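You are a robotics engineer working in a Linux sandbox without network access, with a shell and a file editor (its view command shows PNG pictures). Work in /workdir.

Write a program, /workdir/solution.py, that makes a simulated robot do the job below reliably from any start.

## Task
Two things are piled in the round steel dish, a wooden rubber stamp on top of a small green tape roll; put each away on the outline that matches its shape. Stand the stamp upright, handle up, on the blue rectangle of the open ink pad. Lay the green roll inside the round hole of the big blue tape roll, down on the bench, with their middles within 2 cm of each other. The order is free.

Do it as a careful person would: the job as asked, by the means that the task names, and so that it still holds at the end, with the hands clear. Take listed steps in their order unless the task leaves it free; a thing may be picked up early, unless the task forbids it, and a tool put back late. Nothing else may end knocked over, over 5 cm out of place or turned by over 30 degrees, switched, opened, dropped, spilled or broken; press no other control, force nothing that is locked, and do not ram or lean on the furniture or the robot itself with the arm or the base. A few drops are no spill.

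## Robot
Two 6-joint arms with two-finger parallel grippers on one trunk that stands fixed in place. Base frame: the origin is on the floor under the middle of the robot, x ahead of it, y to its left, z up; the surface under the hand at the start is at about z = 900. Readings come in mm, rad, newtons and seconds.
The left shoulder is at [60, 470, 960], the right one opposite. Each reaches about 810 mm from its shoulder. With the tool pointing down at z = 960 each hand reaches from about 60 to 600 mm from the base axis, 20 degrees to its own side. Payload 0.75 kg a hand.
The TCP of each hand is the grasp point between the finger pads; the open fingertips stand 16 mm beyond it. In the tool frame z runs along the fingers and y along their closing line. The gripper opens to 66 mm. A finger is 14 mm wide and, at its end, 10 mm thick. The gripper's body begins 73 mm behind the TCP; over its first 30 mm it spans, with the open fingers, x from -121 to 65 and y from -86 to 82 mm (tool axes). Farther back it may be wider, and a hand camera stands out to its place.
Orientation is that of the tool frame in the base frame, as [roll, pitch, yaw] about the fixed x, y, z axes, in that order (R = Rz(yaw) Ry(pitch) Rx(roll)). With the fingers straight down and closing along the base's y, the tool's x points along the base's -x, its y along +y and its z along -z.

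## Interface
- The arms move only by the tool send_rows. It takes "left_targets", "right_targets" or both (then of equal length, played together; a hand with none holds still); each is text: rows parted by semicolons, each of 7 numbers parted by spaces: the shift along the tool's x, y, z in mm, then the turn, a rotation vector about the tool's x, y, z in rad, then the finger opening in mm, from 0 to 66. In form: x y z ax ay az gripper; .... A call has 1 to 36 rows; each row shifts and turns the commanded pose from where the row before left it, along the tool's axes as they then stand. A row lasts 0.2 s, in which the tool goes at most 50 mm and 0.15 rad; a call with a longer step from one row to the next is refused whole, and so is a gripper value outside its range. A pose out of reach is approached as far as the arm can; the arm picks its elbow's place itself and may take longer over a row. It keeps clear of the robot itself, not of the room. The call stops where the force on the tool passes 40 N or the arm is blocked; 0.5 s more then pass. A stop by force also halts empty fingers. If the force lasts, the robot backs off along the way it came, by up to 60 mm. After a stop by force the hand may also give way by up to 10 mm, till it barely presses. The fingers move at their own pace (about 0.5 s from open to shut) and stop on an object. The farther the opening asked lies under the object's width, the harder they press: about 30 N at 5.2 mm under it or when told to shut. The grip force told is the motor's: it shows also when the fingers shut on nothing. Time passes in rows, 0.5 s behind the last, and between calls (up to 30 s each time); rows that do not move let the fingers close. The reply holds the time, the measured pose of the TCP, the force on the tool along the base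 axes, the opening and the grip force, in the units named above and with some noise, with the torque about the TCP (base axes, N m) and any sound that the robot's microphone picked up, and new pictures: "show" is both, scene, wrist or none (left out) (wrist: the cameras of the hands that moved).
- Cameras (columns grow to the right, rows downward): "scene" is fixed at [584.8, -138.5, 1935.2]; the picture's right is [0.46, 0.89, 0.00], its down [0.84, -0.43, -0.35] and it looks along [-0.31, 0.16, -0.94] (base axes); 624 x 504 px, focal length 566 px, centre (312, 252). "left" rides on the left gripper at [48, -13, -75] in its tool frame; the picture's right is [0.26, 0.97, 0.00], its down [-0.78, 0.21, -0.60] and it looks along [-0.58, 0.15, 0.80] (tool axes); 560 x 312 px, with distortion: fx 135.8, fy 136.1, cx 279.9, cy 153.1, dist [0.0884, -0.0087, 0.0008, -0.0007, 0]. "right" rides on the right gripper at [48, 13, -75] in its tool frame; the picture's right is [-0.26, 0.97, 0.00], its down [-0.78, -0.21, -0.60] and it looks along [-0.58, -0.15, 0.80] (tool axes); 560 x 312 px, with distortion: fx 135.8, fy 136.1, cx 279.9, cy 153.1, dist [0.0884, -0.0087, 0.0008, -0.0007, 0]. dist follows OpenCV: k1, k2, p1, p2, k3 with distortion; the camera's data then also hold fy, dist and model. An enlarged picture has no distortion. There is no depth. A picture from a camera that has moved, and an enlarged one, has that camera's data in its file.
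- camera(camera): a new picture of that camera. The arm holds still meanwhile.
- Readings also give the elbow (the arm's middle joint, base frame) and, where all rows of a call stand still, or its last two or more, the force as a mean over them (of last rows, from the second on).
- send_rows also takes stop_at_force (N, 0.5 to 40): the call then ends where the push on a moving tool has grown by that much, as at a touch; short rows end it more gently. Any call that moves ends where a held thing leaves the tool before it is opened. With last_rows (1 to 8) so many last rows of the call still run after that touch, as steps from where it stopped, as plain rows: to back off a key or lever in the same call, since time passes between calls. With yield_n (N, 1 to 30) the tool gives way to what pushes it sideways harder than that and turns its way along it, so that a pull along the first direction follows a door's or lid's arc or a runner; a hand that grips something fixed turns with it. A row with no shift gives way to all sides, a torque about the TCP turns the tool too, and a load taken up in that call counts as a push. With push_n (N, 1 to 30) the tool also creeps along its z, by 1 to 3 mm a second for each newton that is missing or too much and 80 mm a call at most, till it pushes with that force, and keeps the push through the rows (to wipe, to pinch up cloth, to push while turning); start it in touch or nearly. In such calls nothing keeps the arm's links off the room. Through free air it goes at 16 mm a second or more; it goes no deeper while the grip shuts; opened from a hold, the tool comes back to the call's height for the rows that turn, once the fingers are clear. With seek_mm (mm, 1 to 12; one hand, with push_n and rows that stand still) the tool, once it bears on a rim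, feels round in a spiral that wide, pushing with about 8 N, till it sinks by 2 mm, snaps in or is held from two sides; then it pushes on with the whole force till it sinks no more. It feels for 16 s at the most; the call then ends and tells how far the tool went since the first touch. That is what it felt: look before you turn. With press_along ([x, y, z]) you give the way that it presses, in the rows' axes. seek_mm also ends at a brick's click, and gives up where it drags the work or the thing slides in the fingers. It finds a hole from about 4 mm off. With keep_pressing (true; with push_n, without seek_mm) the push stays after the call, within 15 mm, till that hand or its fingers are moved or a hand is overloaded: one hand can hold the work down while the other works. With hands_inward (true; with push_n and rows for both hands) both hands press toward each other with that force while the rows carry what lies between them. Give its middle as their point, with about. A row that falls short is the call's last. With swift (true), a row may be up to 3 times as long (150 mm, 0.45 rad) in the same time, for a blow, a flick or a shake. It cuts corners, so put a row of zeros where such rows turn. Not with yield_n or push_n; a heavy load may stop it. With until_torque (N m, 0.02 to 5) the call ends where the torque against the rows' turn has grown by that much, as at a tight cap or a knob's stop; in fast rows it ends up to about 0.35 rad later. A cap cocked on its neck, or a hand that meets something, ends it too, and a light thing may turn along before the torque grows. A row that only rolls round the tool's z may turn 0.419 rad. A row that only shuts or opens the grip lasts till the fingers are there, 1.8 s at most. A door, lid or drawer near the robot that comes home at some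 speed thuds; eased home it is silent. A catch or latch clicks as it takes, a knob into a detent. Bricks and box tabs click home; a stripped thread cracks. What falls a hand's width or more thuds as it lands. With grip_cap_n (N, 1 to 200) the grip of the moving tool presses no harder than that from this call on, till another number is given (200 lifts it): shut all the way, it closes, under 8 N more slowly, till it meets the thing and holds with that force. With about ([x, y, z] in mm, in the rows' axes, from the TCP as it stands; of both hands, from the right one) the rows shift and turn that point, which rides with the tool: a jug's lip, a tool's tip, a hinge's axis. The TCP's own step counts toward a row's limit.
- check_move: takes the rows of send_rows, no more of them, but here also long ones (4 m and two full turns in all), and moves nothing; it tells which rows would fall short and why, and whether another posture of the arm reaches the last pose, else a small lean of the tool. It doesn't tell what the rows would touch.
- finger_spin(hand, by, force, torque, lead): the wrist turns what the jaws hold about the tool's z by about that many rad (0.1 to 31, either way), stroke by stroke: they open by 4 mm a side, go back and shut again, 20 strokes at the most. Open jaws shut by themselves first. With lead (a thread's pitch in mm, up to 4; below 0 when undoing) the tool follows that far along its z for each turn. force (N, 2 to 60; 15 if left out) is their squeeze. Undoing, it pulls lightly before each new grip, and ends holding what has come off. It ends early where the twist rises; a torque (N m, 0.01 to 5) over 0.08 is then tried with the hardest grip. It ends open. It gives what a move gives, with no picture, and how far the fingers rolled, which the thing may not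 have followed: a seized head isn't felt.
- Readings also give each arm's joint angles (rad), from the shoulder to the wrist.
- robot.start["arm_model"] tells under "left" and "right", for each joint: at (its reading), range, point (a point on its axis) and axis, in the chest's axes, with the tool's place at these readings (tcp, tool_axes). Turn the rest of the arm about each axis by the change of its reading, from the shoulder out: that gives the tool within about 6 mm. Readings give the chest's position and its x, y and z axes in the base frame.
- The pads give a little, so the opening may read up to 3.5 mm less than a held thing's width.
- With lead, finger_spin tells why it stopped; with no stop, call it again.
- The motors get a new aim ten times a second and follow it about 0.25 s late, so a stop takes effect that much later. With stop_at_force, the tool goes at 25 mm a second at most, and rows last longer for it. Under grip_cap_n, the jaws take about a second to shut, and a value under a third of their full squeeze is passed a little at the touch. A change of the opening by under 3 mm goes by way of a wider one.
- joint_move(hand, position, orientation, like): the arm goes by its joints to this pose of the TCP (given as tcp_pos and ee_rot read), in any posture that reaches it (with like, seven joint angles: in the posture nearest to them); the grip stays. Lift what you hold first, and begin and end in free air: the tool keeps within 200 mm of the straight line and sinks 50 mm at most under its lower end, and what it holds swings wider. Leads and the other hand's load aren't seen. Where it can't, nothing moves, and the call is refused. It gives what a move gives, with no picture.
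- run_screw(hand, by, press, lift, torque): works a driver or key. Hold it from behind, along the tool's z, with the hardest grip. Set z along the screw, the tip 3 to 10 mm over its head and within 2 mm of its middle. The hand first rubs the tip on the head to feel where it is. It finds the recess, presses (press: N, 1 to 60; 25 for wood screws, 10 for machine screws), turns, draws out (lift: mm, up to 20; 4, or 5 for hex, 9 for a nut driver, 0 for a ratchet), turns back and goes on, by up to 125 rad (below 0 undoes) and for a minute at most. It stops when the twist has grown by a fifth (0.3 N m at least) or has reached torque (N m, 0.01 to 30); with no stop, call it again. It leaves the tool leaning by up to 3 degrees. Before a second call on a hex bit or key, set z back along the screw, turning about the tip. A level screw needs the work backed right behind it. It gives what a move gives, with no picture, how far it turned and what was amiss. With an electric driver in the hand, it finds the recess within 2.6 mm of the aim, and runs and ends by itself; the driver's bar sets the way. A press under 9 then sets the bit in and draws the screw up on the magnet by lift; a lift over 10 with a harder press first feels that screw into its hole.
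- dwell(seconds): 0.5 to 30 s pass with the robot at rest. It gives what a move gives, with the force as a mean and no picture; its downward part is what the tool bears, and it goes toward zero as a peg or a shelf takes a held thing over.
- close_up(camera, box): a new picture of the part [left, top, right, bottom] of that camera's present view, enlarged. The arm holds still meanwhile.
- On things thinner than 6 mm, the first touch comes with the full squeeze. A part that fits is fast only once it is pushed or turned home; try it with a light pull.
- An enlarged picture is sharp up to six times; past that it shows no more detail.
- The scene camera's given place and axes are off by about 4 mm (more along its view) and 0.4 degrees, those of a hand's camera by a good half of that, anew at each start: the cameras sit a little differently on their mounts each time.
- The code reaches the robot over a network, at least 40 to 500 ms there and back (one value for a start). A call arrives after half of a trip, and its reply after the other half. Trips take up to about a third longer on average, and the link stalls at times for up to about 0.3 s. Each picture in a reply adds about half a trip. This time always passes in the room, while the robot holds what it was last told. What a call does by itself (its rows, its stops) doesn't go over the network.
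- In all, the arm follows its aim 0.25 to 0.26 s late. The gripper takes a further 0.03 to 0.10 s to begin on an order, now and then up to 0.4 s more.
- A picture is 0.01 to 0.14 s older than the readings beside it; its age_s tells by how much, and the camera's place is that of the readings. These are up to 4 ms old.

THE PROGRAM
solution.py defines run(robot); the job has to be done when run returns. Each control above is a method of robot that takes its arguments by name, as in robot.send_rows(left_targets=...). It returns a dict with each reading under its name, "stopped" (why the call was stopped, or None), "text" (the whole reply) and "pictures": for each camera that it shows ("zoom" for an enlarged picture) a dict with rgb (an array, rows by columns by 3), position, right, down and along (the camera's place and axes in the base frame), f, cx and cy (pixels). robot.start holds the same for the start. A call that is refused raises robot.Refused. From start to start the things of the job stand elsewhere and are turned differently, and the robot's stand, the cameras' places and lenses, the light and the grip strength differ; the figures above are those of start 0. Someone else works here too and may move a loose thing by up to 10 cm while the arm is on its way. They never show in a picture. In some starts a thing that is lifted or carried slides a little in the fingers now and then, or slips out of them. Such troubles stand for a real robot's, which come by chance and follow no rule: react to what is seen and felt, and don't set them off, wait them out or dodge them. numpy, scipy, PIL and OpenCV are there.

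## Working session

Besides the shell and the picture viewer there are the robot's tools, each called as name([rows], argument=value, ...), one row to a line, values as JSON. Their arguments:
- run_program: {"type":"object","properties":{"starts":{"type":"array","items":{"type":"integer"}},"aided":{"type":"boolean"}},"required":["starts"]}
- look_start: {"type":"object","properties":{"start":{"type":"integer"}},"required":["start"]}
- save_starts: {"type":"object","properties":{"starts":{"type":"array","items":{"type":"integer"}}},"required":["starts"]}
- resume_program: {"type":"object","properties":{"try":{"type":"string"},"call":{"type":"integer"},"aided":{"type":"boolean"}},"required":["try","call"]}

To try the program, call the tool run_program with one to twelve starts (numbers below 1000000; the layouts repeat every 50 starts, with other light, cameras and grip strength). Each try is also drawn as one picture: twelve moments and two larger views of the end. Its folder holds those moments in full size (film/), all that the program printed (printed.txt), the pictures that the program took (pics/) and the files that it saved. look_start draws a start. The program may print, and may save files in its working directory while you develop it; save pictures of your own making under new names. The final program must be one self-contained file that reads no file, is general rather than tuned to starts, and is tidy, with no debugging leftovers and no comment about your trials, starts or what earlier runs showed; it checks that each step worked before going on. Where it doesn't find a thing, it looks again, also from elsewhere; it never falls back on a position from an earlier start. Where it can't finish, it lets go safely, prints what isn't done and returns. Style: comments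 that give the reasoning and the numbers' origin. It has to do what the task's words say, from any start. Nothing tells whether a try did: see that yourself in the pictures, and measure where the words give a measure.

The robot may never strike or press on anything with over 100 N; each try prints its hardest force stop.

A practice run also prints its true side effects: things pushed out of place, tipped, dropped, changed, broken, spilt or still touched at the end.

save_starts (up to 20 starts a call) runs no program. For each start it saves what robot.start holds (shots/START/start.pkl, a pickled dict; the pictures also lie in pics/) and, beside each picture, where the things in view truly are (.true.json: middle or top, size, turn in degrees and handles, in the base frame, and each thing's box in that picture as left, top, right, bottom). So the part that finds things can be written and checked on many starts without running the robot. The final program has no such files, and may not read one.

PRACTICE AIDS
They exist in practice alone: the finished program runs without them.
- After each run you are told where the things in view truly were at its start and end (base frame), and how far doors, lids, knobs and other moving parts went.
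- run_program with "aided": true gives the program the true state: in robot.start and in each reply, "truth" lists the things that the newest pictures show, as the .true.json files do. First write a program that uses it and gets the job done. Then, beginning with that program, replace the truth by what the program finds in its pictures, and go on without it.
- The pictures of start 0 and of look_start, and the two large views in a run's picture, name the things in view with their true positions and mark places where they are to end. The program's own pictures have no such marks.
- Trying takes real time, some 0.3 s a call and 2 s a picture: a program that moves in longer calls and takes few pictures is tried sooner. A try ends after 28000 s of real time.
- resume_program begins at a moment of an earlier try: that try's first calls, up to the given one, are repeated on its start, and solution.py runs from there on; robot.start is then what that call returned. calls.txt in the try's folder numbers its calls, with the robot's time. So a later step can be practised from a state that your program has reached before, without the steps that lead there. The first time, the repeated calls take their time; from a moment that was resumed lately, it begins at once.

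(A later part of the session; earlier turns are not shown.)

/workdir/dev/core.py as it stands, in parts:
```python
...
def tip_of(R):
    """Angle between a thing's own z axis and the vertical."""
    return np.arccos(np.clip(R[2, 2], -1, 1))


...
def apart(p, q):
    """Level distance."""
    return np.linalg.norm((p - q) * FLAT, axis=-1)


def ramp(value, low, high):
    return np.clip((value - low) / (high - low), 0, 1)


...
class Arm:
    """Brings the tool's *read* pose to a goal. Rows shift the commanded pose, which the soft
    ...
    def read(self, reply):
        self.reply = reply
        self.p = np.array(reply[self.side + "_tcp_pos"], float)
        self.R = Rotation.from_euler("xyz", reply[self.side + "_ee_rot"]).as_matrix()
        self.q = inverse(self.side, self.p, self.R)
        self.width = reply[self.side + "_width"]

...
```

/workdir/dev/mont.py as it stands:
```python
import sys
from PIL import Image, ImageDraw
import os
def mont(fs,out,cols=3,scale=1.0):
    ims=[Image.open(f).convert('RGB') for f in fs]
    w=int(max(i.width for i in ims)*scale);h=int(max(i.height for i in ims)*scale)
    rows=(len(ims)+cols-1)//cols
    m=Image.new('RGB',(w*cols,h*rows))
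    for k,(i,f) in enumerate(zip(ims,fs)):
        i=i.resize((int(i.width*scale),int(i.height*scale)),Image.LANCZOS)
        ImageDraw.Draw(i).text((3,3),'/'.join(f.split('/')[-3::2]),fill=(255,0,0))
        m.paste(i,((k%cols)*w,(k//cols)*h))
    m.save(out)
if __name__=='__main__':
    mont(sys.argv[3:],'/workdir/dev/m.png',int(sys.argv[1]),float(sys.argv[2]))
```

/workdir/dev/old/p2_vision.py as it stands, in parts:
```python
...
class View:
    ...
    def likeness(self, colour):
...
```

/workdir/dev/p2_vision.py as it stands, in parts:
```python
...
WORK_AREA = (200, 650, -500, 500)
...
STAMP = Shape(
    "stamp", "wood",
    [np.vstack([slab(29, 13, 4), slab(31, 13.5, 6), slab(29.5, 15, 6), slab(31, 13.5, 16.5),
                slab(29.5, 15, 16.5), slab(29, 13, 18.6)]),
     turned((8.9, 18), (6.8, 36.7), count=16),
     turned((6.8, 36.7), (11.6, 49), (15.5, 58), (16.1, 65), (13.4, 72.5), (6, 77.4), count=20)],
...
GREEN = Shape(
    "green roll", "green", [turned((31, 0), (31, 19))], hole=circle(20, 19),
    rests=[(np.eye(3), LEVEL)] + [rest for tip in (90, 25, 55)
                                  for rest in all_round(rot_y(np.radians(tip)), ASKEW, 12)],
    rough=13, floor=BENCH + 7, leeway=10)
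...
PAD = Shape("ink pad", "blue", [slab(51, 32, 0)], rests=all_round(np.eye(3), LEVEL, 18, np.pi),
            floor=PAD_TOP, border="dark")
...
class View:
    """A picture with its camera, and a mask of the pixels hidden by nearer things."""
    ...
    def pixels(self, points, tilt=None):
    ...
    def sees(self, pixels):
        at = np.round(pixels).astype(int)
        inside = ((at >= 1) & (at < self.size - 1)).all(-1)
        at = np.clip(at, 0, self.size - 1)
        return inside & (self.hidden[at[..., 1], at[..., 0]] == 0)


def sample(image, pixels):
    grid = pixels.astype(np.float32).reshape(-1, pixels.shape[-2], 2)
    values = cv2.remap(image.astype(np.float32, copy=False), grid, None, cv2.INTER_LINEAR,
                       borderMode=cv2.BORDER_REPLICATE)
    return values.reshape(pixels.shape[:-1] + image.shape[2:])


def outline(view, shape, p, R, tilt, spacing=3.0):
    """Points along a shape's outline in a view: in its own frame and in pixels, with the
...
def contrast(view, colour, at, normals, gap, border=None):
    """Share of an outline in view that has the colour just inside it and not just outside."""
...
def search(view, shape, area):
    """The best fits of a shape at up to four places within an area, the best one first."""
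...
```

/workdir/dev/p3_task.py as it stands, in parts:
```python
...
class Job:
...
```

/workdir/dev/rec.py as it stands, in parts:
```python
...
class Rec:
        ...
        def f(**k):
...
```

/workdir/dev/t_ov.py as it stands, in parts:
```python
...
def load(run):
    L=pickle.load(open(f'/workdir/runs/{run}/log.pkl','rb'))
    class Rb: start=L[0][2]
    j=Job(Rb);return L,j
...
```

```bash
cd /workdir; grep -A12 "creep" runs/009_start20/dev.txt | head -14 | cut -c1-120; cat > dev/t_stats.py <<'E'
exec(open('/workdir/dev/t_scene.py').read().split("if __name__")[0])
import glob
class FA:
    def __init__(s,side,reply,mount):
        s.side=side;Arm.read(s,reply);s.mount=mount;s.tilt=np.eye(3)
NAME={'stamp':('rubber stamp','centre'),'green roll':('insulating tape','centre'),'blue roll':('masking tape','centre'),'ink pad':('ink pad','top')}
def views(run):
    L=pickle.load(open(f'/workdir/runs/{run}/log.pkl','rb'))
    class Rb: start=L[0][2]
    j=Job(Rb);tr={}
    for i,(c,k,o) in enumerate(L):
        for t in o.get('truth') or []:
            for n,(tn,key) in NAME.items():
                if t['name']==tn and key in t: tr[n]=np.array(t[key])
        for cam,pic in (o.get('pictures') or {}).items():
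            if cam=='zoom': yield i,'zoom',View(pic),dict(tr)
            elif cam!='scene' and o[cam+'_width']>60: yield i,'wrist',View(pic,FA(cam,o,j.arms[cam].mount)),dict(tr)
def score(view,e,gap,enough):
    view.enough=enough;sh=e.shape
    _,at,n,sc=outline(view,sh,e.p,e.R,e.tilt);mm=np.median(sc)
    s=contrast(view,sh.colour,at,n,max(1.5,gap*mm),sh.border if mm>.7 else None)
    if sh.core is not None:
        core=view.pixels(e.p+sh.core@e.R.T,e.tilt);s*=ramp(np.mean(sample(view.likeness[sh.colour],core)*view.sees(core)),.2,.7)
    return s,mm
def one(run):
    out=[];last=[]
    for i,kind,v,tr in views(run):
        key=np.r_[v.origin,v.axes[2]*1000,v.centre]
        if any(np.abs(key-k).max()<12 for k in last): continue
        last.append(key)
        v.enough=.7
        for sh in (STAMP,PAD,GREEN):
            for e in search(v,sh,WORK_AREA):
                if e.score<.35: continue
                d=apart(e.p+e.R@sh.middle,tr[sh.name])
                out.append((run,i,kind,sh.name,d,np.degrees(tip_of(e.R)),e.p,[score(v,e,g,.7)[0] for g in(2,1.2,.8)],score(v,e,2,.7)[1]));v.enough=.7
    return out
if __name__=='__main__':
    from multiprocessing import Pool
    cv2.setNumThreads(1)
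    R=sum(Pool(2).map(one,['011_start9','011_start10','011_start11','011_start16','010_start21','010_start7'],1),[])
    pickle.dump(R,open('/tmp/stats.pkl','wb'))
E
OMP_NUM_THREADS=1 timeout 570 python3 dev/t_stats.py; cat > dev/t_st2.py <<'E'
import pickle,numpy as np
np.set_printoptions(precision=2,suppress=True,linewidth=200)
R=pickle.load(open('/tmp/stats.pkl','rb'))
for sh in('stamp','ink pad','green roll'):
  for kind,lo,hi in(('zoom',0,9),('wrist',.6,9),('wrist',0,.6)):
    for lab,f in(('true',lambda r:r[4]<30),('false',lambda r:r[4]>70)):
        S=np.array([r[7] for r in R if r[3]==sh and r[2]==kind and lo<r[8]<=hi and f(r)])
        if len(S): print(sh,kind,lo,lab,len(S),*[np.percentile(S[:,k],[10,25,50] if lab=='true' else [50,90,100]) for k in range(3)])
E
python3 dev/t_st2.py
```

```text
   > creep -2.2
#12 r t 24.0 rows 1 p [460.5, 54.7, 983.7] F [-14 -19   0] w 29.5 33.0 
      TRUE rubber stamp [462.0, 49.0, 965.0] -90.0 0
#13 r t 25.7 rows 5 p [460.2, 56.5, 1032.6] F [-16 -21  -8] w 29.5 33.5 
      TRUE rubber stamp [460.0, 52.0, 1014.0] -89.0 0
   > see_held p [39.2 -2.1 45.8] axis [-36.8   1. ] s 0.64
#14 r t 30.0 rows 17 p [401.6, -281.8, 1032.6] F [10  6  1] w 29.5 32.6 
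      TRUE rubber stamp [401.0, -285.0, 1015.0] -112.0 4
   > see_held p [37.8 -2.7 49.8] axis [-35.    0.8] s 0.62
   > track ink pad p [ 436.4 -257.6  906.6] yaw 70 tip 0.2 E [ 1.5 -0.5 -0.2] s 0.98
#15 r t 32.1 rows 3 p [435.2, -256.9, 992.2] F [-10  -6  -2] w 29.5 32.8 
      TRUE rubber stamp [434.0, -262.0, 974.0] -112.0 1
   > see_held p [38.  -2.6 48.9] axis [-35.2   0.7] s 0.64
--
stamp zoom 0 true 30 [0.44 0.53 0.81] [0.41 0.5  0.78] [0.35 0.47 0.66]
stamp zoom 0 false 25 [0.61 0.77 0.79] [0.54 0.64 0.69] [0.5  0.57 0.6 ]
stamp wrist 0.6 true 46 [0.53 0.75 0.85] [0.45 0.74 0.78] [0.45 0.72 0.78]
stamp wrist 0.6 false 27 [0.51 0.62 0.72] [0.46 0.56 0.7 ] [0.44 0.56 0.7 ]
stamp wrist 0 true 10 [0.58 0.61 0.65] [0.58 0.61 0.65] [0.58 0.61 0.65]
stamp wrist 0 false 151 [0.6  0.74 0.82] [0.6  0.74 0.82] [0.6  0.74 0.82]
ink pad zoom 0 true 24 [0.37 0.43 0.52] [0.33 0.4  0.48] [0.28 0.37 0.48]
ink pad zoom 0 false 4 [0.38 0.42 0.44] [0.37 0.42 0.44] [0.34 0.41 0.43]
ink pad wrist 0.6 true 32 [0.39 0.54 0.7 ] [0.43 0.52 0.68] [0.41 0.51 0.68]
ink pad wrist 0.6 false 13 [0.39 0.46 0.49] [0.39 0.45 0.49] [0.39 0.45 0.49]
ink pad wrist 0 true 19 [0.54 0.58 0.66] [0.54 0.58 0.66] [0.54 0.58 0.66]
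ink pad wrist 0 false 55 [0.46 0.56 0.84] [0.46 0.56 0.84] [0.46 0.56 0.84]
green roll zoom 0 true 23 [0.51 0.59 0.79] [0.48 0.54 0.73] [0.41 0.51 0.66]
green roll wrist 0.6 true 60 [0.41 0.57 0.84] [0.39 0.52 0.8 ] [0.39 0.52 0.8 ]
green roll wrist 0 true 11 [0.37 0.38 0.43] [0.37 0.38 0.43] [0.37 0.38 0.43]
green roll wrist 0 false 1 [0.44 0.44 0.44] [0.44 0.44 0.44] [0.44 0.44 0.44]
```

```bash
cd /workdir; ls runs/011_start16/ov_*locate[is]* runs/011_start10/pics/*zoom*png | head -30 | tr '\n' ' '; grep -E "search (zoom|scene) ink" runs/011_start10/dev.txt | head -8 | cut -c1-150;  python3 dev/mont.py 4 1 $(ls runs/011_start16/ov_*locatei* | head -3) runs/011_start16/ov_107_locates.png runs/011_start9/ov_024_locates.png runs/011_start9/ov_147_locates.png runs/011_start10/ov_013_locatei.png runs/011_start10/ov_120_locatei.png; cp dev/m.png dev/m0.png; python3 dev/mont.py 2 1 $(ls runs/011_start10/pics/*zoom.png | head -1) $(ls runs/011_start10/pics/*scene.png | sed -n 2p)
```

```text
runs/011_start10/pics/005_zoom.png runs/011_start10/pics/006_zoom.png runs/011_start10/pics/007_zoom.png runs/011_start10/pics/009_zoom.png runs/011_start10/pics/012_zoom.png runs/011_start10/pics/013_zoom.png runs/011_start10/pics/014_zoom.png runs/011_start10/pics/015_zoom.png runs/011_start10/pics/018_zoom.png runs/011_start10/pics/036_zoom.png runs/011_start10/pics/037_zoom.png runs/011_start10/pics/038_zoom.png runs/011_start10/pics/039_zoom.png runs/011_start10/pics/043_zoom.png runs/011_start10/pics/044_zoom.png runs/011_start10/pics/045_zoom.png runs/011_start10/pics/046_zoom.png runs/011_start10/pics/049_zoom.png runs/011_start10/pics/091_zoom.png runs/011_start10/pics/092_zoom.png runs/011_start10/pics/093_zoom.png runs/011_start10/pics/094_zoom.png runs/011_start10/pics/098_zoom.png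 runs/011_start10/pics/099_zoom.png runs/011_start10/pics/100_zoom.png runs/011_start10/pics/101_zoom.png runs/011_start10/pics/103_zoom.png runs/011_start10/pics/134_zoom.png runs/011_start10/pics/135_zoom.png runs/011_start10/pics/136_zoom.png    > search scene ink pad [ 364 -209  914]:0.62/0 [ 216 -104  914]:0.36/0 [ 260 -103  913]:0.36/0 [255 489 914]:0.33/0
   > search zoom ink pad [ 367 -212  913]:0.56/1
   > search zoom ink pad [ 260 -103  914]:0.33/0 [ 216 -103  914]:0.03/0
   > search zoom ink pad [ 260 -103  913]:0.33/0 [ 216 -104  914]:0.03/0
   > search zoom ink pad [255 476 913]:0.33/0 [206 535 913]:0.02/0 [211 489 914]:0.02/0 [211 418 914]:0.00/0
   > search scene ink pad [ 364 -209  914]:0.62/0 [ 216 -104  914]:0.36/0 [ 260 -103  913]:0.36/0 [255 488 914]:0.33/0
   > search zoom ink pad [ 367 -212  913]:0.55/1
   > search zoom ink pad [ 260 -103  914]:0.33/0 [ 216 -104  913]:0.03/0
```

View /workdir/dev/m0.png

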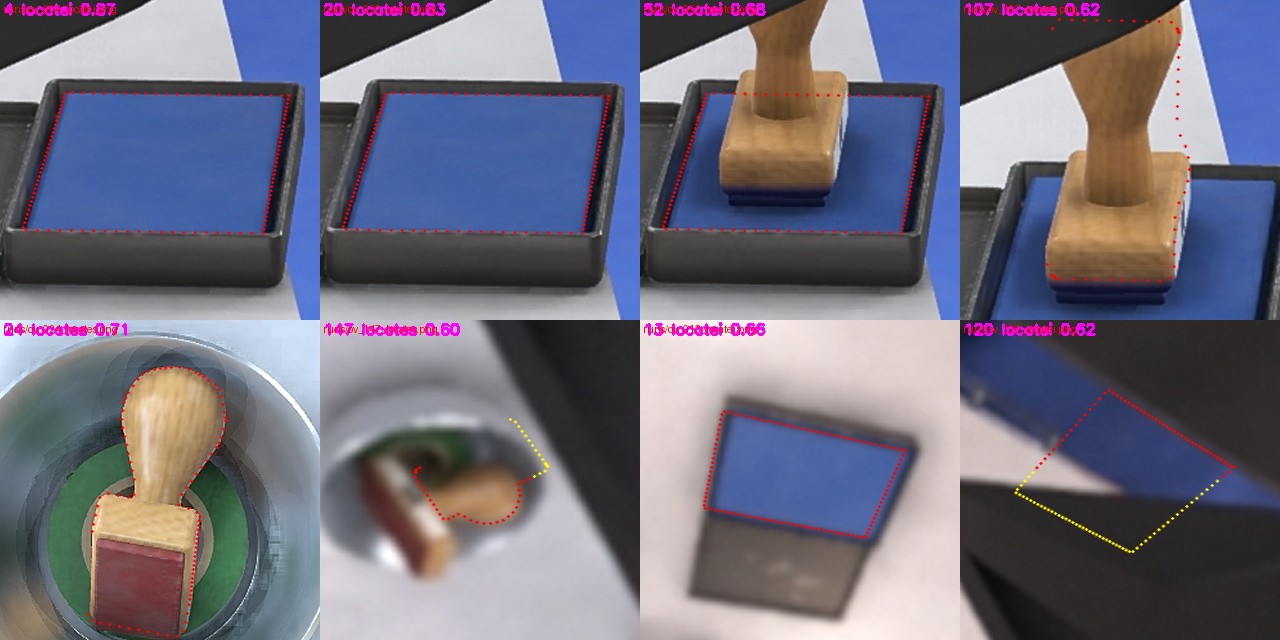

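View /workdir/dev/m.png

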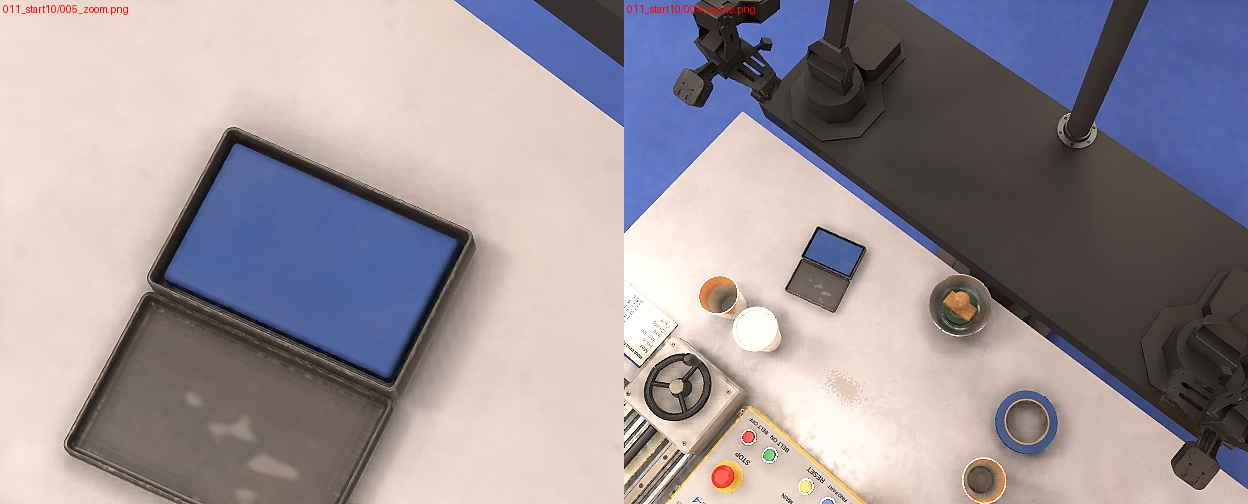

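```bash
cd /workdir; ls; ls dev; wc -l dev/p*.py; cat dev/build.sh; cat dev/p1_motion.py
```

```text
dev
pics
runs
shots
solution.py
start0
an1.py
an2.py
an3.py
build.sh
cam.py
col.py
core.py
e2.py
exp_lib.py
hooks.py
k2.py
kin.py
m.png
m0.png
m1.png
mont.py
old
p1_motion.py
p2_vision.py
p3_task.py
rec.py
shapefit.py
summary.py
t2.py
t3.py
t_a.py
t_fing.py
t_fit.py
t_free.py
t_ov.py
t_pale.py
t_plan.py
t_scene.py
t_st2.py
t_stats.py
v
  183 dev/p1_motion.py
  376 dev/p2_vision.py
  510 dev/p3_task.py
 1069 total
cd /workdir; cat dev/p1_motion.py dev/p2_vision.py dev/p3_task.py > dev/core.py
(cat dev/core.py; echo; echo "DROP = {}; SEED = 0; P_LIFT = 0.25; FRACTION = (0, 1); SHIFT = {}"; echo "$1"; cat dev/rec.py dev/hooks.py) > solution.py; python3 -c "import ast;ast.parse(open('solution.py').read())"
"""Stand the rubber stamp on the ink pad and lay the green roll inside the blue roll.

Every round starts from what the cameras show: find the first thing that is not at its place,
pick it up, carry it and set it down. The scene camera gives places to about a centimetre. The
hand's own camera does the last stretch, since the arm's errors cancel in what it sees. A slip
or a thing that somebody moved needs no plan of its own: the next round finds things anew.

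Lengths are in mm and angles in rad, in the base frame unless said otherwise.
"""
import cv2
import numpy as np
from scipy import ndimage
from scipy.spatial.transform import Rotation


class Setback(Exception):
    """A step did not work out; the hand lets go safely and the next round starts afresh."""


# ---------------------------------------------------------------------------------- geometry

UP = np.array([0.0, 0.0, 1.0])
FLAT = np.array([1.0, 1.0, 0.0])


def turn(vector):
    return Rotation.from_rotvec(vector).as_matrix()


def rotvec(matrix):
    return Rotation.from_matrix(matrix).as_rotvec()


def rot_z(a):
    c, s = np.cos(a), np.sin(a)
    return np.array([[c, -s, 0], [s, c, 0], [0, 0, 1.0]])


def rot_y(a):
    c, s = np.cos(a), np.sin(a)
    return np.array([[c, 0, s], [0, 1.0, 0], [-s, 0, c]])


def attitude(heading, lean):
    """Tool axes with the fingers down, closing level, their tips leant toward the heading."""
    return rot_z(heading) @ rot_y(np.pi - lean)


def heading_of(v):
    return np.arctan2(v[1], v[0])


def tip_of(R):
    """Angle between a thing's own z axis and the vertical."""
    return np.arccos(np.clip(R[2, 2], -1, 1))


def angle_between(R, S):
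    return np.arccos(np.clip((np.trace(R.T @ S) - 1) / 2, -1, 1))


def apart(p, q):
    """Level distance."""
    return np.linalg.norm((p - q) * FLAT, axis=-1)


def ramp(value, low, high):
    return np.clip((value - low) / (high - low), 0, 1)


# -------------------------------------------------------------------------------------- arms

# Link lengths as in robot.start["arm_model"]; the upper arm is bent by 59.5 mm over 300 mm.
SHOULDER = {"left": np.array([60, 470, 960.0]), "right": np.array([60, -470, 960.0])}
UPPER_ARM, UPPER_BEND, FOREARM, HAND = np.hypot(59.5, 300), np.arctan2(59.5, 300), 300.0, 199.8
# Measured on the arm: how far friction leaves each joint behind its command, and the mean
# extra command that holds it against gravity.
SLACK = np.array([0.0036, 0.019, 0.0095, 0.0034, 0.0055, 0.0034])
SAG = np.array([0, -0.009, -0.006, 0, 0.003, 0])


def forward(side, q):
    upper = rot_z(q[0]) @ rot_y(q[1])
    fore = upper @ rot_y(q[2])
    tool = fore @ rot_z(q[3]) @ rot_y(q[4]) @ rot_z(q[5])
    return SHOULDER[side] + upper @ [59.5, 0, 300] + FOREARM * fore[:, 2] + HAND * tool[:, 2], tool


def inverse(side, p, R):
    """Joint angles of the elbow-up posture; the three wrist axes meet in one point."""
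    w = p - HAND * R[:, 2] - SHOULDER[side]
    bend = np.arccos(np.clip((w @ w - UPPER_ARM**2 - FOREARM**2) / (2 * UPPER_ARM * FOREARM), -1, 1))
    waist = heading_of(w)
    shoulder = (np.arctan2(np.hypot(w[0], w[1]), w[2]) - UPPER_BEND
                - np.arctan2(FOREARM * np.sin(bend), UPPER_ARM + FOREARM * np.cos(bend)))
    M = (rot_z(waist) @ rot_y(shoulder + bend + UPPER_BEND)).T @ R
    return np.array([waist, shoulder, bend + UPPER_BEND,
                     heading_of(M[:, 2]), tip_of(M), np.arctan2(M[2, 1], -M[2, 0])])


def margin(side, p, R):
    """Room left to the nearest joint limit, or to a straight elbow or wrist; below 0: none."""
    q = inverse(side, p, R)
    return min(q[2] - 0.6, 2.5 - q[2], 2.12 - q[4], q[4] - 0.4, 1.15 - q[1],
               1.3 - abs(q[3]), 2.8 - abs(q[5]))


def path(side, p0, R0, p1, R1, step):
    """Poses on the way. The wrist goes straight, which keeps them within reach; the tool swings
    about the vertical the way its last joint can follow, which keeps a held thing level."""
    change = inverse(side, p1, R1) - inverse(side, p0, R0)
    yaw = change[0] - change[5]
    rest = rotvec(R0.T @ rot_z(-yaw) @ R1)
    wrist0, wrist1 = p0 - HAND * R0[:, 2], p1 - HAND * R1[:, 2]
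    swing = np.linalg.norm(yaw * UP + R0 @ rest)
    count = int(np.clip(np.ceil(max(np.linalg.norm(p1 - p0) / step, swing / 0.12)), 1, 30))
    for k in np.arange(1, count + 1) / count:
        R = rot_z(k * yaw) @ R0 @ turn(k * rest)
        yield wrist0 + k * (wrist1 - wrist0) + HAND * R[:, 2], R


class Arm:
    """Brings the tool's *read* pose to a goal. Rows shift the commanded pose, which the soft
    joints trail, so the command is tracked here and led by each joint's slack and sag."""

    def __init__(self, robot, side):
        self.robot, self.side, self.opening = robot, side, 66.0
        self.mount = None      # the camera's true place less its given one, in tool axes
        self.tilt = np.eye(3)  # turns the read tool axes into the true ones, as last seen
        self.read(robot.start)
        self.rebase(SAG)

    def read(self, reply):
        self.reply = reply
        self.p = np.array(reply[self.side + "_tcp_pos"], float)
        self.R = Rotation.from_euler("xyz", reply[self.side + "_ee_rot"]).as_matrix()
        self.q = inverse(self.side, self.p, self.R)
        self.width = reply[self.side + "_width"]

    def rebase(self, lead):
        """Take the command to lie this far ahead of the joints' readings."""
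        self.aim = forward(self.side, self.q + lead)
        self.offset, self.play = SAG.copy(), np.zeros(6)

    def move(self, p, R, step=30.0, opening=None, learn=True, show="none"):
        """Go to a pose by so many mm a row; tell whether the arm got through. In touch with
        something, learn must be off, or the lag would be taken for sag and pressed against."""
        if opening is not None:
            self.opening = opening
        rows, q, play, (at, axes) = [], self.q, self.play, self.aim
        for pose in path(self.side, self.p, self.R, p, R, step):
            ahead = inverse(self.side, *pose)
            # A joint takes up its whole slack within the first 0.002 rad of a new direction.
            play = np.clip(play + (ahead - q) * SLACK / 0.002, -SLACK, SLACK)
            to, to_axes = forward(self.side, ahead + self.offset + play)
            shift, twist = axes.T @ (to - at), rotvec(axes.T @ to_axes)
            # One row may go 50 mm and 0.15 rad, and one call may have 36 rows.
            parts = int(max(np.linalg.norm(shift) / 49, np.linalg.norm(twist) / 0.149)) + 1
            for i in range(parts):
                rows.append([*(turn(-twist * i / parts) @ shift / parts), *(twist / parts)])
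            q, at, axes = ahead, to, to_axes
        for first in range(0, len(rows), 36):
            if not self.send(rows[first:first + 36], show):
                return False
        self.aim, self.play = (at, axes), play
        if learn:
            self.offset += 0.6 * (q - self.q)
        return True

    def grip(self, opening):
        self.opening = opening
        self.send([[0] * 6], "none")

    def send(self, rows, show):
        text = "; ".join(" ".join(f"{v:.5f}" for v in (*row, self.opening)) for row in rows)
        try:
            self.read(self.robot.send_rows(**{self.side + "_targets": text}, show=show))
        except self.robot.Refused:
            return False
        if self.reply["stopped"] or "out of reach" in self.reply["text"]:
            self.rebase(0)  # a stop sets the command to the measured pose
            return False
        return True
```

```bash
cd /workdir; cat dev/p2_vision.py
```

```text
# ------------------------------------------------------------------------------------ things

# Heights of the bench and of what stands on it, and the dish's radius, as measured.
BENCH = 900.0
PAD_TOP, DISH_RIM, DISH_RADIUS = BENCH + 14, BENCH + 51, 59.0
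# The part of the bench that the arms can work on: x from, to; y from, to.
WORK_AREA = (200, 650, -500, 500)
# How far a pose may be off the attitude it is sought in: standing on a level support, or not.
LEVEL, ASKEW = np.radians(1), np.radians(12)


def circle(radius, z, count=40):
    a = np.arange(count) * 2 * np.pi / count
    return np.c_[radius * np.cos(a), radius * np.sin(a), np.full(count, z)]


def turned(*profile, count=40):
    """Points of a round body, from pairs of radius and height."""
    return np.vstack([circle(radius, z, count) for radius, z in profile])


def slab(half_x, half_y, z):
    return np.array([[i * half_x, j * half_y, z] for i in (-1, 1) for j in (-1, 1)], float)


def all_round(R, doubt, count, span=2 * np.pi):
    return [(rot_z(k * span / count) @ R, doubt) for k in range(count)]


class Shape:
    """A thing as the cameras see it: convex parts of one colour, with the origin in the middle
    of its underside. rests lists the attitudes it is sought in, of which the first few (rough)
    do for finding its place; floor is the height it stands on, give or take leeway."""

    def __init__(self, name, colour, parts, rests=(), rough=None, floor=BENCH, leeway=0,
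                 hole=None, border=None, plain=None, core=None):
        self.name, self.colour, self.parts, self.hole = name, colour, parts, hole
        self.rests, self.rough, self.floor, self.leeway = rests, rough, floor, leeway
        self.border = border  # the colour that it has all round it, if any
        self.plain = plain    # tells the outline points at which the colour can be trusted
        self.core = core      # points inside it that show its colour from every side
        self.points = np.vstack(parts)
        self.middle = (self.points.min(0) + self.points.max(0)) / 2

    def resting(self, spot, R):
        """Its origin when it rests in attitude R with its middle over the spot."""
        return spot - (R @ self.middle) * FLAT - min(0, (self.points @ R[2]).min()) * UP


# All sizes are fitted to the outlines in close pictures. The stamp and the green roll may stand
# on anything from the bench to the top of the roll in the dish, 26 mm higher. After a fall the
# stamp lies on a long side, or on a short one with its knob 19 degrees down, or it leans.
STAMP = Shape(
    "stamp", "wood",
    [np.vstack([slab(29, 13, 4), slab(31, 13.5, 6), slab(29.5, 15, 6), slab(31, 13.5, 16.5),
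                slab(29.5, 15, 16.5), slab(29, 13, 18.6)]),
     turned((8.9, 18), (6.8, 36.7), count=16),
     turned((6.8, 36.7), (11.6, 49), (15.5, 58), (16.1, 65), (13.4, 72.5), (6, 77.4), count=20)],
    rests=(all_round(np.eye(3), LEVEL, 12, np.pi)
           + [rest for roll, tips in ((np.pi / 2, (90, 60, 30)), (0, (109, 80, 55, 30))) for tip in tips
              for rest in all_round(rot_y(np.radians(tip)) @ rot_z(roll), ASKEW, 18)]),
    rough=30, floor=BENCH + 13, leeway=13,
    core=turned((3, 40), (6, 52), (10, 63), (5, 71), count=8),  # the handle is solid wood
    plain=lambda points: (points[:, 2] > 9) | (np.abs(points[:, 0]) > 27))  # a label is on its side
GREEN = Shape(
    "green roll", "green", [turned((31, 0), (31, 19))], hole=circle(20, 19),
    rests=[(np.eye(3), LEVEL)] + [rest for tip in (90, 25, 55)
                                  for rest in all_round(rot_y(np.radians(tip)), ASKEW, 12)],
    rough=13, floor=BENCH + 7, leeway=10)
BLUE = Shape("blue roll", "blue", [turned((56, 0), (56, 25))], hole=circle(41, 25),
             rests=[(np.eye(3), LEVEL)])
# The floor is blue as well; the pad's black frame tells the two apart.
PAD = Shape("ink pad", "blue", [slab(51, 32, 0)], rests=all_round(np.eye(3), LEVEL, 18, np.pi),
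            floor=PAD_TOP, border="dark")


def finger_outlines(side, width):
    """The two fingers as their own camera sees them, in the tool frame."""
    near = np.array([[5.9, 1, 22.4], [-3.15, 0, 18.8], [16.7, 17, -24], [-6.55, 0, -24]])
    far = np.array([[7.8, 1, 17.0], [-1.3, 0, 14.9], [16.7, 17, -24], [-9.45, 0, -24]])
    sign = 1 if side == "right" else -1
    return Shape("fingers", "dark", [(near + [0, width / 2, 0]) * [1, sign, 1],
                                     (far + [0, width / 2, 0]) * [1, -sign, 1]])


def finger_corners(width, sign):
    """Corners of one finger's body in the tool frame, four each at its tip, middle and root."""
    return np.array([[x, sign * (width / 2 + y), z]
                     for xs, thick, z in (((-2, 8), 1.5, 17), ((-9, 17), 17, -24), ((-14, 24), 28, -50))
                     for x in xs for y in (0, thick)])


# ------------------------------------------------------------------------------------ seeing

class Estimate:
    """A thing's pose, the error in the tilt of the hand that saw it, and their covariance
    (shift, turn, hand's turn). score, from 0 to 1, tells how well the picture bears it out."""

    def __init__(self, shape, p, R, cov, tilt=None):
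        self.shape, self.p, self.R, self.cov = shape, p, R, cov
        self.tilt = np.eye(3) if tilt is None else tilt
        self.score = 0.0

    def shifted(self, x):
        return self.p + x[:3], turn(x[3:6]) @ self.R, turn(x[6:]) @ self.tilt


def covariance(across, height, tip, yaw, hand):
    return np.diag((np.array([across, across, height, tip, tip, yaw, hand, hand, hand]) + 1e-6) ** 2)


class View:
    """A picture with its camera, and a mask of the pixels hidden by nearer things."""

    def __init__(self, picture, arm=None):
        self.rgb = picture["rgb"].astype(np.float32)
        self.origin = self.pivot = np.array(picture["position"], float)
        self.axes = np.array([picture["right"], picture["down"], picture["along"]], float)
        self.focal = np.array([picture["f"], picture.get("fy", picture["f"])])
        self.centre = np.array([picture["cx"], picture["cy"]]) - 0.5
        self.dist = picture.get("dist", np.zeros(5))
        self.size = np.array(self.rgb.shape[1::-1])
        self.hidden = np.zeros(self.rgb.shape[:2], np.uint8)
        self.likeness = self.colour_maps()
        # The scene camera is level to 0.4 degrees, but a hand is truly tilted some 4 degrees
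        # and lies some 6 mm from where it is read.
        self.tilt, self.tilt_doubt, self.height_doubt = None, 0, 2
        # The share of an outline that must be in view for a full score. A hand's camera is so
        # near that the fingers and the picture's edge often hide half.
        self.enough = 0.75
        if arm is not None:
            self.tilt, self.tilt_doubt, self.height_doubt = arm.tilt, np.radians(4), 6
            self.enough = 0.45
            self.pivot = arm.p
            if arm.mount is not None:
                self.origin = self.origin + arm.R @ arm.mount
            for sign in (1, -1):
                self.hidden |= self.cover(arm.p + finger_corners(arm.width, sign) @ arm.R.T)

    def colour_maps(self):
        """How much each pixel is like each colour. The white bench sets the white balance and
        the brightness; log ratios of the channels then hold in light and in shade alike."""
        smooth = cv2.GaussianBlur(self.rgb, (0, 0), 0.7)
        top = smooth.max(2)
        level, greyness = top / np.percentile(top, 90), smooth.min(2) / (top + 1)
        bench = (level > 0.7) & (greyness > 0.8) & (top < 250)
        white = np.median(smooth[bench], 0) if bench.sum() > 500 else np.ones(3)
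        r, g, b = np.moveaxis(np.log(smooth * white.mean() / white + 8), -1, 0)
        return {"blue": ramp(b - r, 0.25, 0.5) * ramp(b - g, 0.1, 0.25) * ramp(level, 0.25, 0.42),
                "green": ramp(g - np.maximum(r, b), 0.06, 0.2),
                "wood": ramp(r - b, 0.25, 0.5) * ramp(r - g, 0.08, 0.18) * ramp(g - b, 0.03, 0.15),
                "pale": ramp(level, 0.5, 0.65) * ramp(greyness, 0.65, 0.75),
                "dark": 1 - ramp(level, 0.3, 0.55)}

    def plane(self, points, tilt=None):
        """Points on the undistorted image plane, for a hand truly tilted so about its TCP."""
        if tilt is not None:
            points = self.pivot + (points - self.pivot) @ tilt
        d = (points - self.origin) @ self.axes.T
        return d[..., :2] / np.maximum(d[..., 2:], 1.0)

    def pixels(self, points, tilt=None):
        x, y = np.moveaxis(self.plane(points, tilt), -1, 0)
        k1, k2, p1, p2, _ = self.dist
        r = np.minimum(x * x + y * y, 5.0)  # the lens model folds back beyond the picture
        k = 1 + k1 * r + k2 * r * r
        bent = np.stack([x * k + 2 * p1 * x * y + p2 * (r + 2 * x * x),
                         y * k + 2 * p2 * x * y + p1 * (r + 2 * y * y)], -1)
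        return np.clip(self.centre + self.focal * bent, -3000, 3000)

    def cover(self, points, tilt=None):
        """Mask of the pixels that a convex body covers, and one pixel more."""
        mask = np.zeros_like(self.hidden)
        hull = cv2.convexHull(np.round(self.pixels(points, tilt)).astype(np.int32))
        return cv2.dilate(cv2.fillConvexPoly(mask, hull, 1), np.ones((3, 3)))

    def hide(self, thing):
        """Leave a thing's pixels out of later fits, save what shows through its hole."""
        mask = np.zeros_like(self.hidden)
        for part in thing.shape.parts:
            mask |= self.cover(thing.p + part @ thing.R.T, thing.tilt)
        if thing.shape is BLUE:
            mask &= 1 - self.cover(thing.p + circle(37, 25) @ thing.R.T, thing.tilt)
        self.hidden |= mask

    def sees(self, pixels):
        at = np.round(pixels).astype(int)
        inside = ((at >= 1) & (at < self.size - 1)).all(-1)
        at = np.clip(at, 0, self.size - 1)
        return inside & (self.hidden[at[..., 1], at[..., 0]] == 0)


def sample(image, pixels):
    grid = pixels.astype(np.float32).reshape(-1, pixels.shape[-2], 2)
    values = cv2.remap(image.astype(np.float32, copy=False), grid, None, cv2.INTER_LINEAR,
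                       borderMode=cv2.BORDER_REPLICATE)
    return values.reshape(pixels.shape[:-1] + image.shape[2:])


def outline(view, shape, p, R, tilt, spacing=3.0):
    """Points along a shape's outline in a view: in its own frame and in pixels, with the
    normals that point away from its colour and the pixels that a mm spans there."""
    loops = []
    for part in shape.parts + ([] if shape.hole is None else [shape.hole]):
        flat = view.plane(p + part @ R.T, tilt)
        order = cv2.convexHull(flat.astype(np.float32) * 1000, returnPoints=False)[:, 0]
        order = np.append(order, order[0])
        loops.append((part[order], flat[order]))
    points, tangents = [], []
    for index, (loop, _) in enumerate(loops):
        edges = np.diff(loop, axis=0)
        lengths = np.linalg.norm(edges, axis=1) + 1e-9
        ends = np.cumsum(lengths)
        along = np.arange(0, ends[-1], spacing)
        k = np.searchsorted(ends, along)
        tangent = edges[k] / lengths[k, None]
        point = loop[k + 1] - tangent * (ends[k] - along)[:, None]
        keep = shape.plain(point) if shape.plain else np.ones(len(point), bool)
        if index == len(shape.parts):
            tangent = -tangent  # round the hole the colour lies outside
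        else:
            flat = view.plane(p + point @ R.T, tilt)
            for other, (_, hull) in enumerate(loops[:len(shape.parts)]):
                if other != index:  # no edge shows where two parts overlap
                    side, to = np.diff(hull, axis=0), flat[:, None] - hull[:-1]
                    keep &= (side[:, 0] * to[..., 1] - side[:, 1] * to[..., 0] < 0).any(1)
        points.append(point[keep])
        tangents.append(tangent[keep])
    points, tangents = np.vstack(points), np.vstack(tangents)
    at = view.pixels(p + points @ R.T, tilt)
    step = view.pixels(p + (points + 0.1 * tangents) @ R.T, tilt) - at
    length = np.linalg.norm(step, axis=1) + 1e-9
    return points, at, step[:, ::-1] * [1, -1] / length[:, None], 10 * length


def contrast(view, colour, at, normals, gap, border=None):
    """Share of an outline in view that has the colour just inside it and not just outside."""
    inner, outer = at - gap * normals, at + gap * normals
    seen = view.sees(inner) & view.sees(outer)
    gain = (sample(view.likeness[colour], inner) - sample(view.likeness[colour], outer)) * seen
    if border:
        gain *= sample(view.likeness[border], outer)
    return gain.sum(-1) / np.maximum(seen.sum(-1), view.enough * seen.shape[-1])


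def find_edges(view, colour, at, normals, reach):
    """Where the colour ends along each normal, within reach pixels, and how clearly."""
    offsets = np.arange(-reach - 3, reach + 3.01, 0.5)
    line = at[:, None] + offsets[:, None] * normals[:, None]
    drop = ndimage.correlate1d(sample(view.likeness[colour], line),
                               np.r_[np.ones(5), 0, -np.ones(5)] / 5, axis=1)
    best = 6 + np.argmax((drop - 0.25 * np.abs(offsets) / reach)[:, 6:-6], axis=1)
    # The likeness is clipped, so the fraction of a pixel comes from the raw colours' blend.
    row, window = np.arange(len(at))[:, None], best[:, None] + np.arange(-5, 6)
    colours = sample(view.rgb, line)[row, window]
    outside = colours[:, -2:].mean(1)
    change = colours[:, :2].mean(1) - outside
    share = np.einsum("nkc,nc->nk", colours - outside[:, None], change)
    share /= (change**2).sum(1)[:, None] + 1
    found = offsets[best] + 0.5 * (np.clip(share, 0, 1).sum(1) - 5.5)
    return found, ramp(drop[row[:, 0], best], 0.25, 0.6) * view.sees(line[row, window]).all(1)


def refine(view, prior):
    """Pull an estimate's outline onto the picture's edges, as far as its covariance allows."""
    shape, firmness, x = prior.shape, np.linalg.inv(prior.cov), np.zeros(9)
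    for reach_mm in (8, 6, 4, 3, 2, 2):
        points, at, normals, scale = outline(view, shape, *prior.shifted(x))
        mm = np.median(scale)
        reach = np.clip(np.ceil(reach_mm * mm), 2, 24)
        found, weight = find_edges(view, shape.colour, at, normals, reach)
        slopes = []
        for probe in np.diag([0.1] * 3 + [0.001] * 6):
            p, R, tilt = prior.shifted(x + probe)
            slopes.append(((view.pixels(p + points @ R.T, tilt) - at) * normals).sum(1) / probe.sum())
        J = np.array(slopes).T
        # An edge is good to 0.4 px and the shape to 0.4 mm. Neighbours err together, so an
        # outline counts as 25 independent points.
        noise = np.hypot(0.4, 0.4 * mm)
        weight = weight * np.minimum(scale / mm, 1) * 25 / len(at) / noise**2
        step = np.zeros(9)
        for _ in range(4):  # least squares that lets stray edges go
            w = weight / (1 + ((found - J @ step) / max(noise, reach / 4))**2)**2
            information = J.T @ (w[:, None] * J) + firmness
            step = np.linalg.solve(information, J.T @ (w * found) - firmness @ x)
        x = x + step
    p, R, tilt = prior.shifted(x)
    result = Estimate(shape, p, R, np.linalg.inv(information), tilt)
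    _, at, normals, scale = outline(view, shape, p, R, tilt)
    mm = np.median(scale)
    # A border 4 mm wide shows only where a mm spans more than 0.7 px.
    result.score = contrast(view, shape.colour, at, normals, max(1.5, 2 * mm),
                            shape.border if mm > 0.7 else None)
    if shape.core is not None:
        core = view.pixels(p + shape.core @ R.T, tilt)
        result.score *= ramp(np.mean(sample(view.likeness[shape.colour], core) * view.sees(core)), 0.2, 0.7)
    return result


# Shifts that cover a 50 mm cell in steps of 4 mm, well within what refine can make up for.
CELL = 50.0
SHIFTS = np.stack(np.meshgrid(*[np.linspace(-CELL / 2, CELL / 2, 13)] * 2, [0.0]), -1).reshape(-1, 3)


def slide(view, shape, spot, R):
    """Slide an outline over the cell round a spot; give its best score, and where that is."""
    p = shape.resting(spot, R)
    _, at, normals, scale = outline(view, shape, p, R, view.tilt, spacing=6.0)
    middle = p + R @ shape.middle
    moved = view.pixels(middle + SHIFTS, view.tilt) - view.pixels(middle, view.tilt)
    scores = contrast(view, shape.colour, at + moved[:, None], normals, max(1.5, 3.5 * np.median(scale)))
    return scores.max(), spot + SHIFTS[scores.argmax()]


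def search(view, shape, area):
    """The best fits of a shape at up to four places within an area, the best one first."""
    hits = []
    for x in np.arange(area[0], area[1] + CELL / 2, CELL):
        for y in np.arange(area[2], area[3] + CELL / 2, CELL):
            spot = np.array([x, y, shape.floor])
            near = view.pixels(spot + shape.middle + SHIFTS * (1.2 if shape.hole is None else 2), view.tilt)
            if 0.04 < np.mean(sample(view.likeness[shape.colour], near) * view.sees(near)) < 0.97:
                hits += [slide(view, shape, spot, R) for R, _ in shape.rests[:shape.rough]]
    places = []
    for score, spot in sorted(hits, key=lambda hit: -hit[0]):
        if score > 0.15 and len(places) < 4 and all(apart(spot, other) > 40 for other in places):
            places.append(spot)
    return sorted((fit_at(view, shape, spot) for spot in places), key=lambda fit: -fit.score)


def fit_at(view, shape, spot):
    """Try all attitudes near a spot and refine the best few, level and askew."""
    trials = sorted(((*slide(view, shape, spot, R), R, doubt) for R, doubt in shape.rests),
                    key=lambda trial: -trial[0])
    fits = []
    for kind, count in ((LEVEL, 3), (ASKEW, 5)):
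        for _, at, R, doubt in [trial for trial in trials if trial[3] == kind][:count]:
            cov = covariance(15, np.hypot(view.height_doubt, shape.leeway), doubt, np.radians(20),
                             view.tilt_doubt)
            fit = refine(view, Estimate(shape, shape.resting(at, R), R, cov, view.tilt))
            fit.score -= 0.08 * (kind == ASKEW)  # more freedom fits anything a little better
            fits.append(fit)
    return max(fits, key=lambda fit: fit.score)


def around(p, radius):
    return p[0] - radius, p[0] + radius, p[1] - radius, p[1] + radius


def follow(view, last, fresh, least):
    """Find a thing again near its last estimate, or give None. Unless that came from another
    viewpoint altogether (fresh), it is carried on, so that the views add up."""
    best = None
    if not fresh:
        drift = covariance(1.5, 1.5, 0, np.radians(0.5), np.radians(0.7))  # of the arm's errors
        best = refine(view, Estimate(last.shape, last.p, last.R, last.cov + drift, last.tilt))
    for radius in (25, 150):  # the second covers a thing that was moved by 10 cm
        if best is None or best.score < 0.75:
            for fit in search(view, last.shape, around(last.p + last.R @ last.shape.middle, radius))[:1]:
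                if best is None or fit.score > best.score + 0.08:
                    best = fit
    return best if best is not None and best.score > least else None


def free_spots(view):
    """Places on the bench with bare, even white all round them, and how far that reaches."""
    x, y = np.meshgrid(np.arange(100, 700, 5.0), np.arange(-600, 600, 5.0), indexing="ij")
    grid = np.stack([x, y, np.full_like(x, BENCH)], -1)
    at = view.pixels(grid)
    grey = np.log(view.rgb.mean(2) + 8)
    even = sample(ndimage.gaussian_gradient_magnitude(grey, 1.0), at) < 0.03  # white cups have edges
    bare = even & (sample(view.likeness["pale"], at) > 0.8) & view.sees(at)
    room = 5 * ndimage.distance_transform_edt(np.pad(bare, 1))[1:-1, 1:-1]
    return grid[room >= 45], room[room >= 45]  # a lying stamp reaches 45 mm from its middle
```

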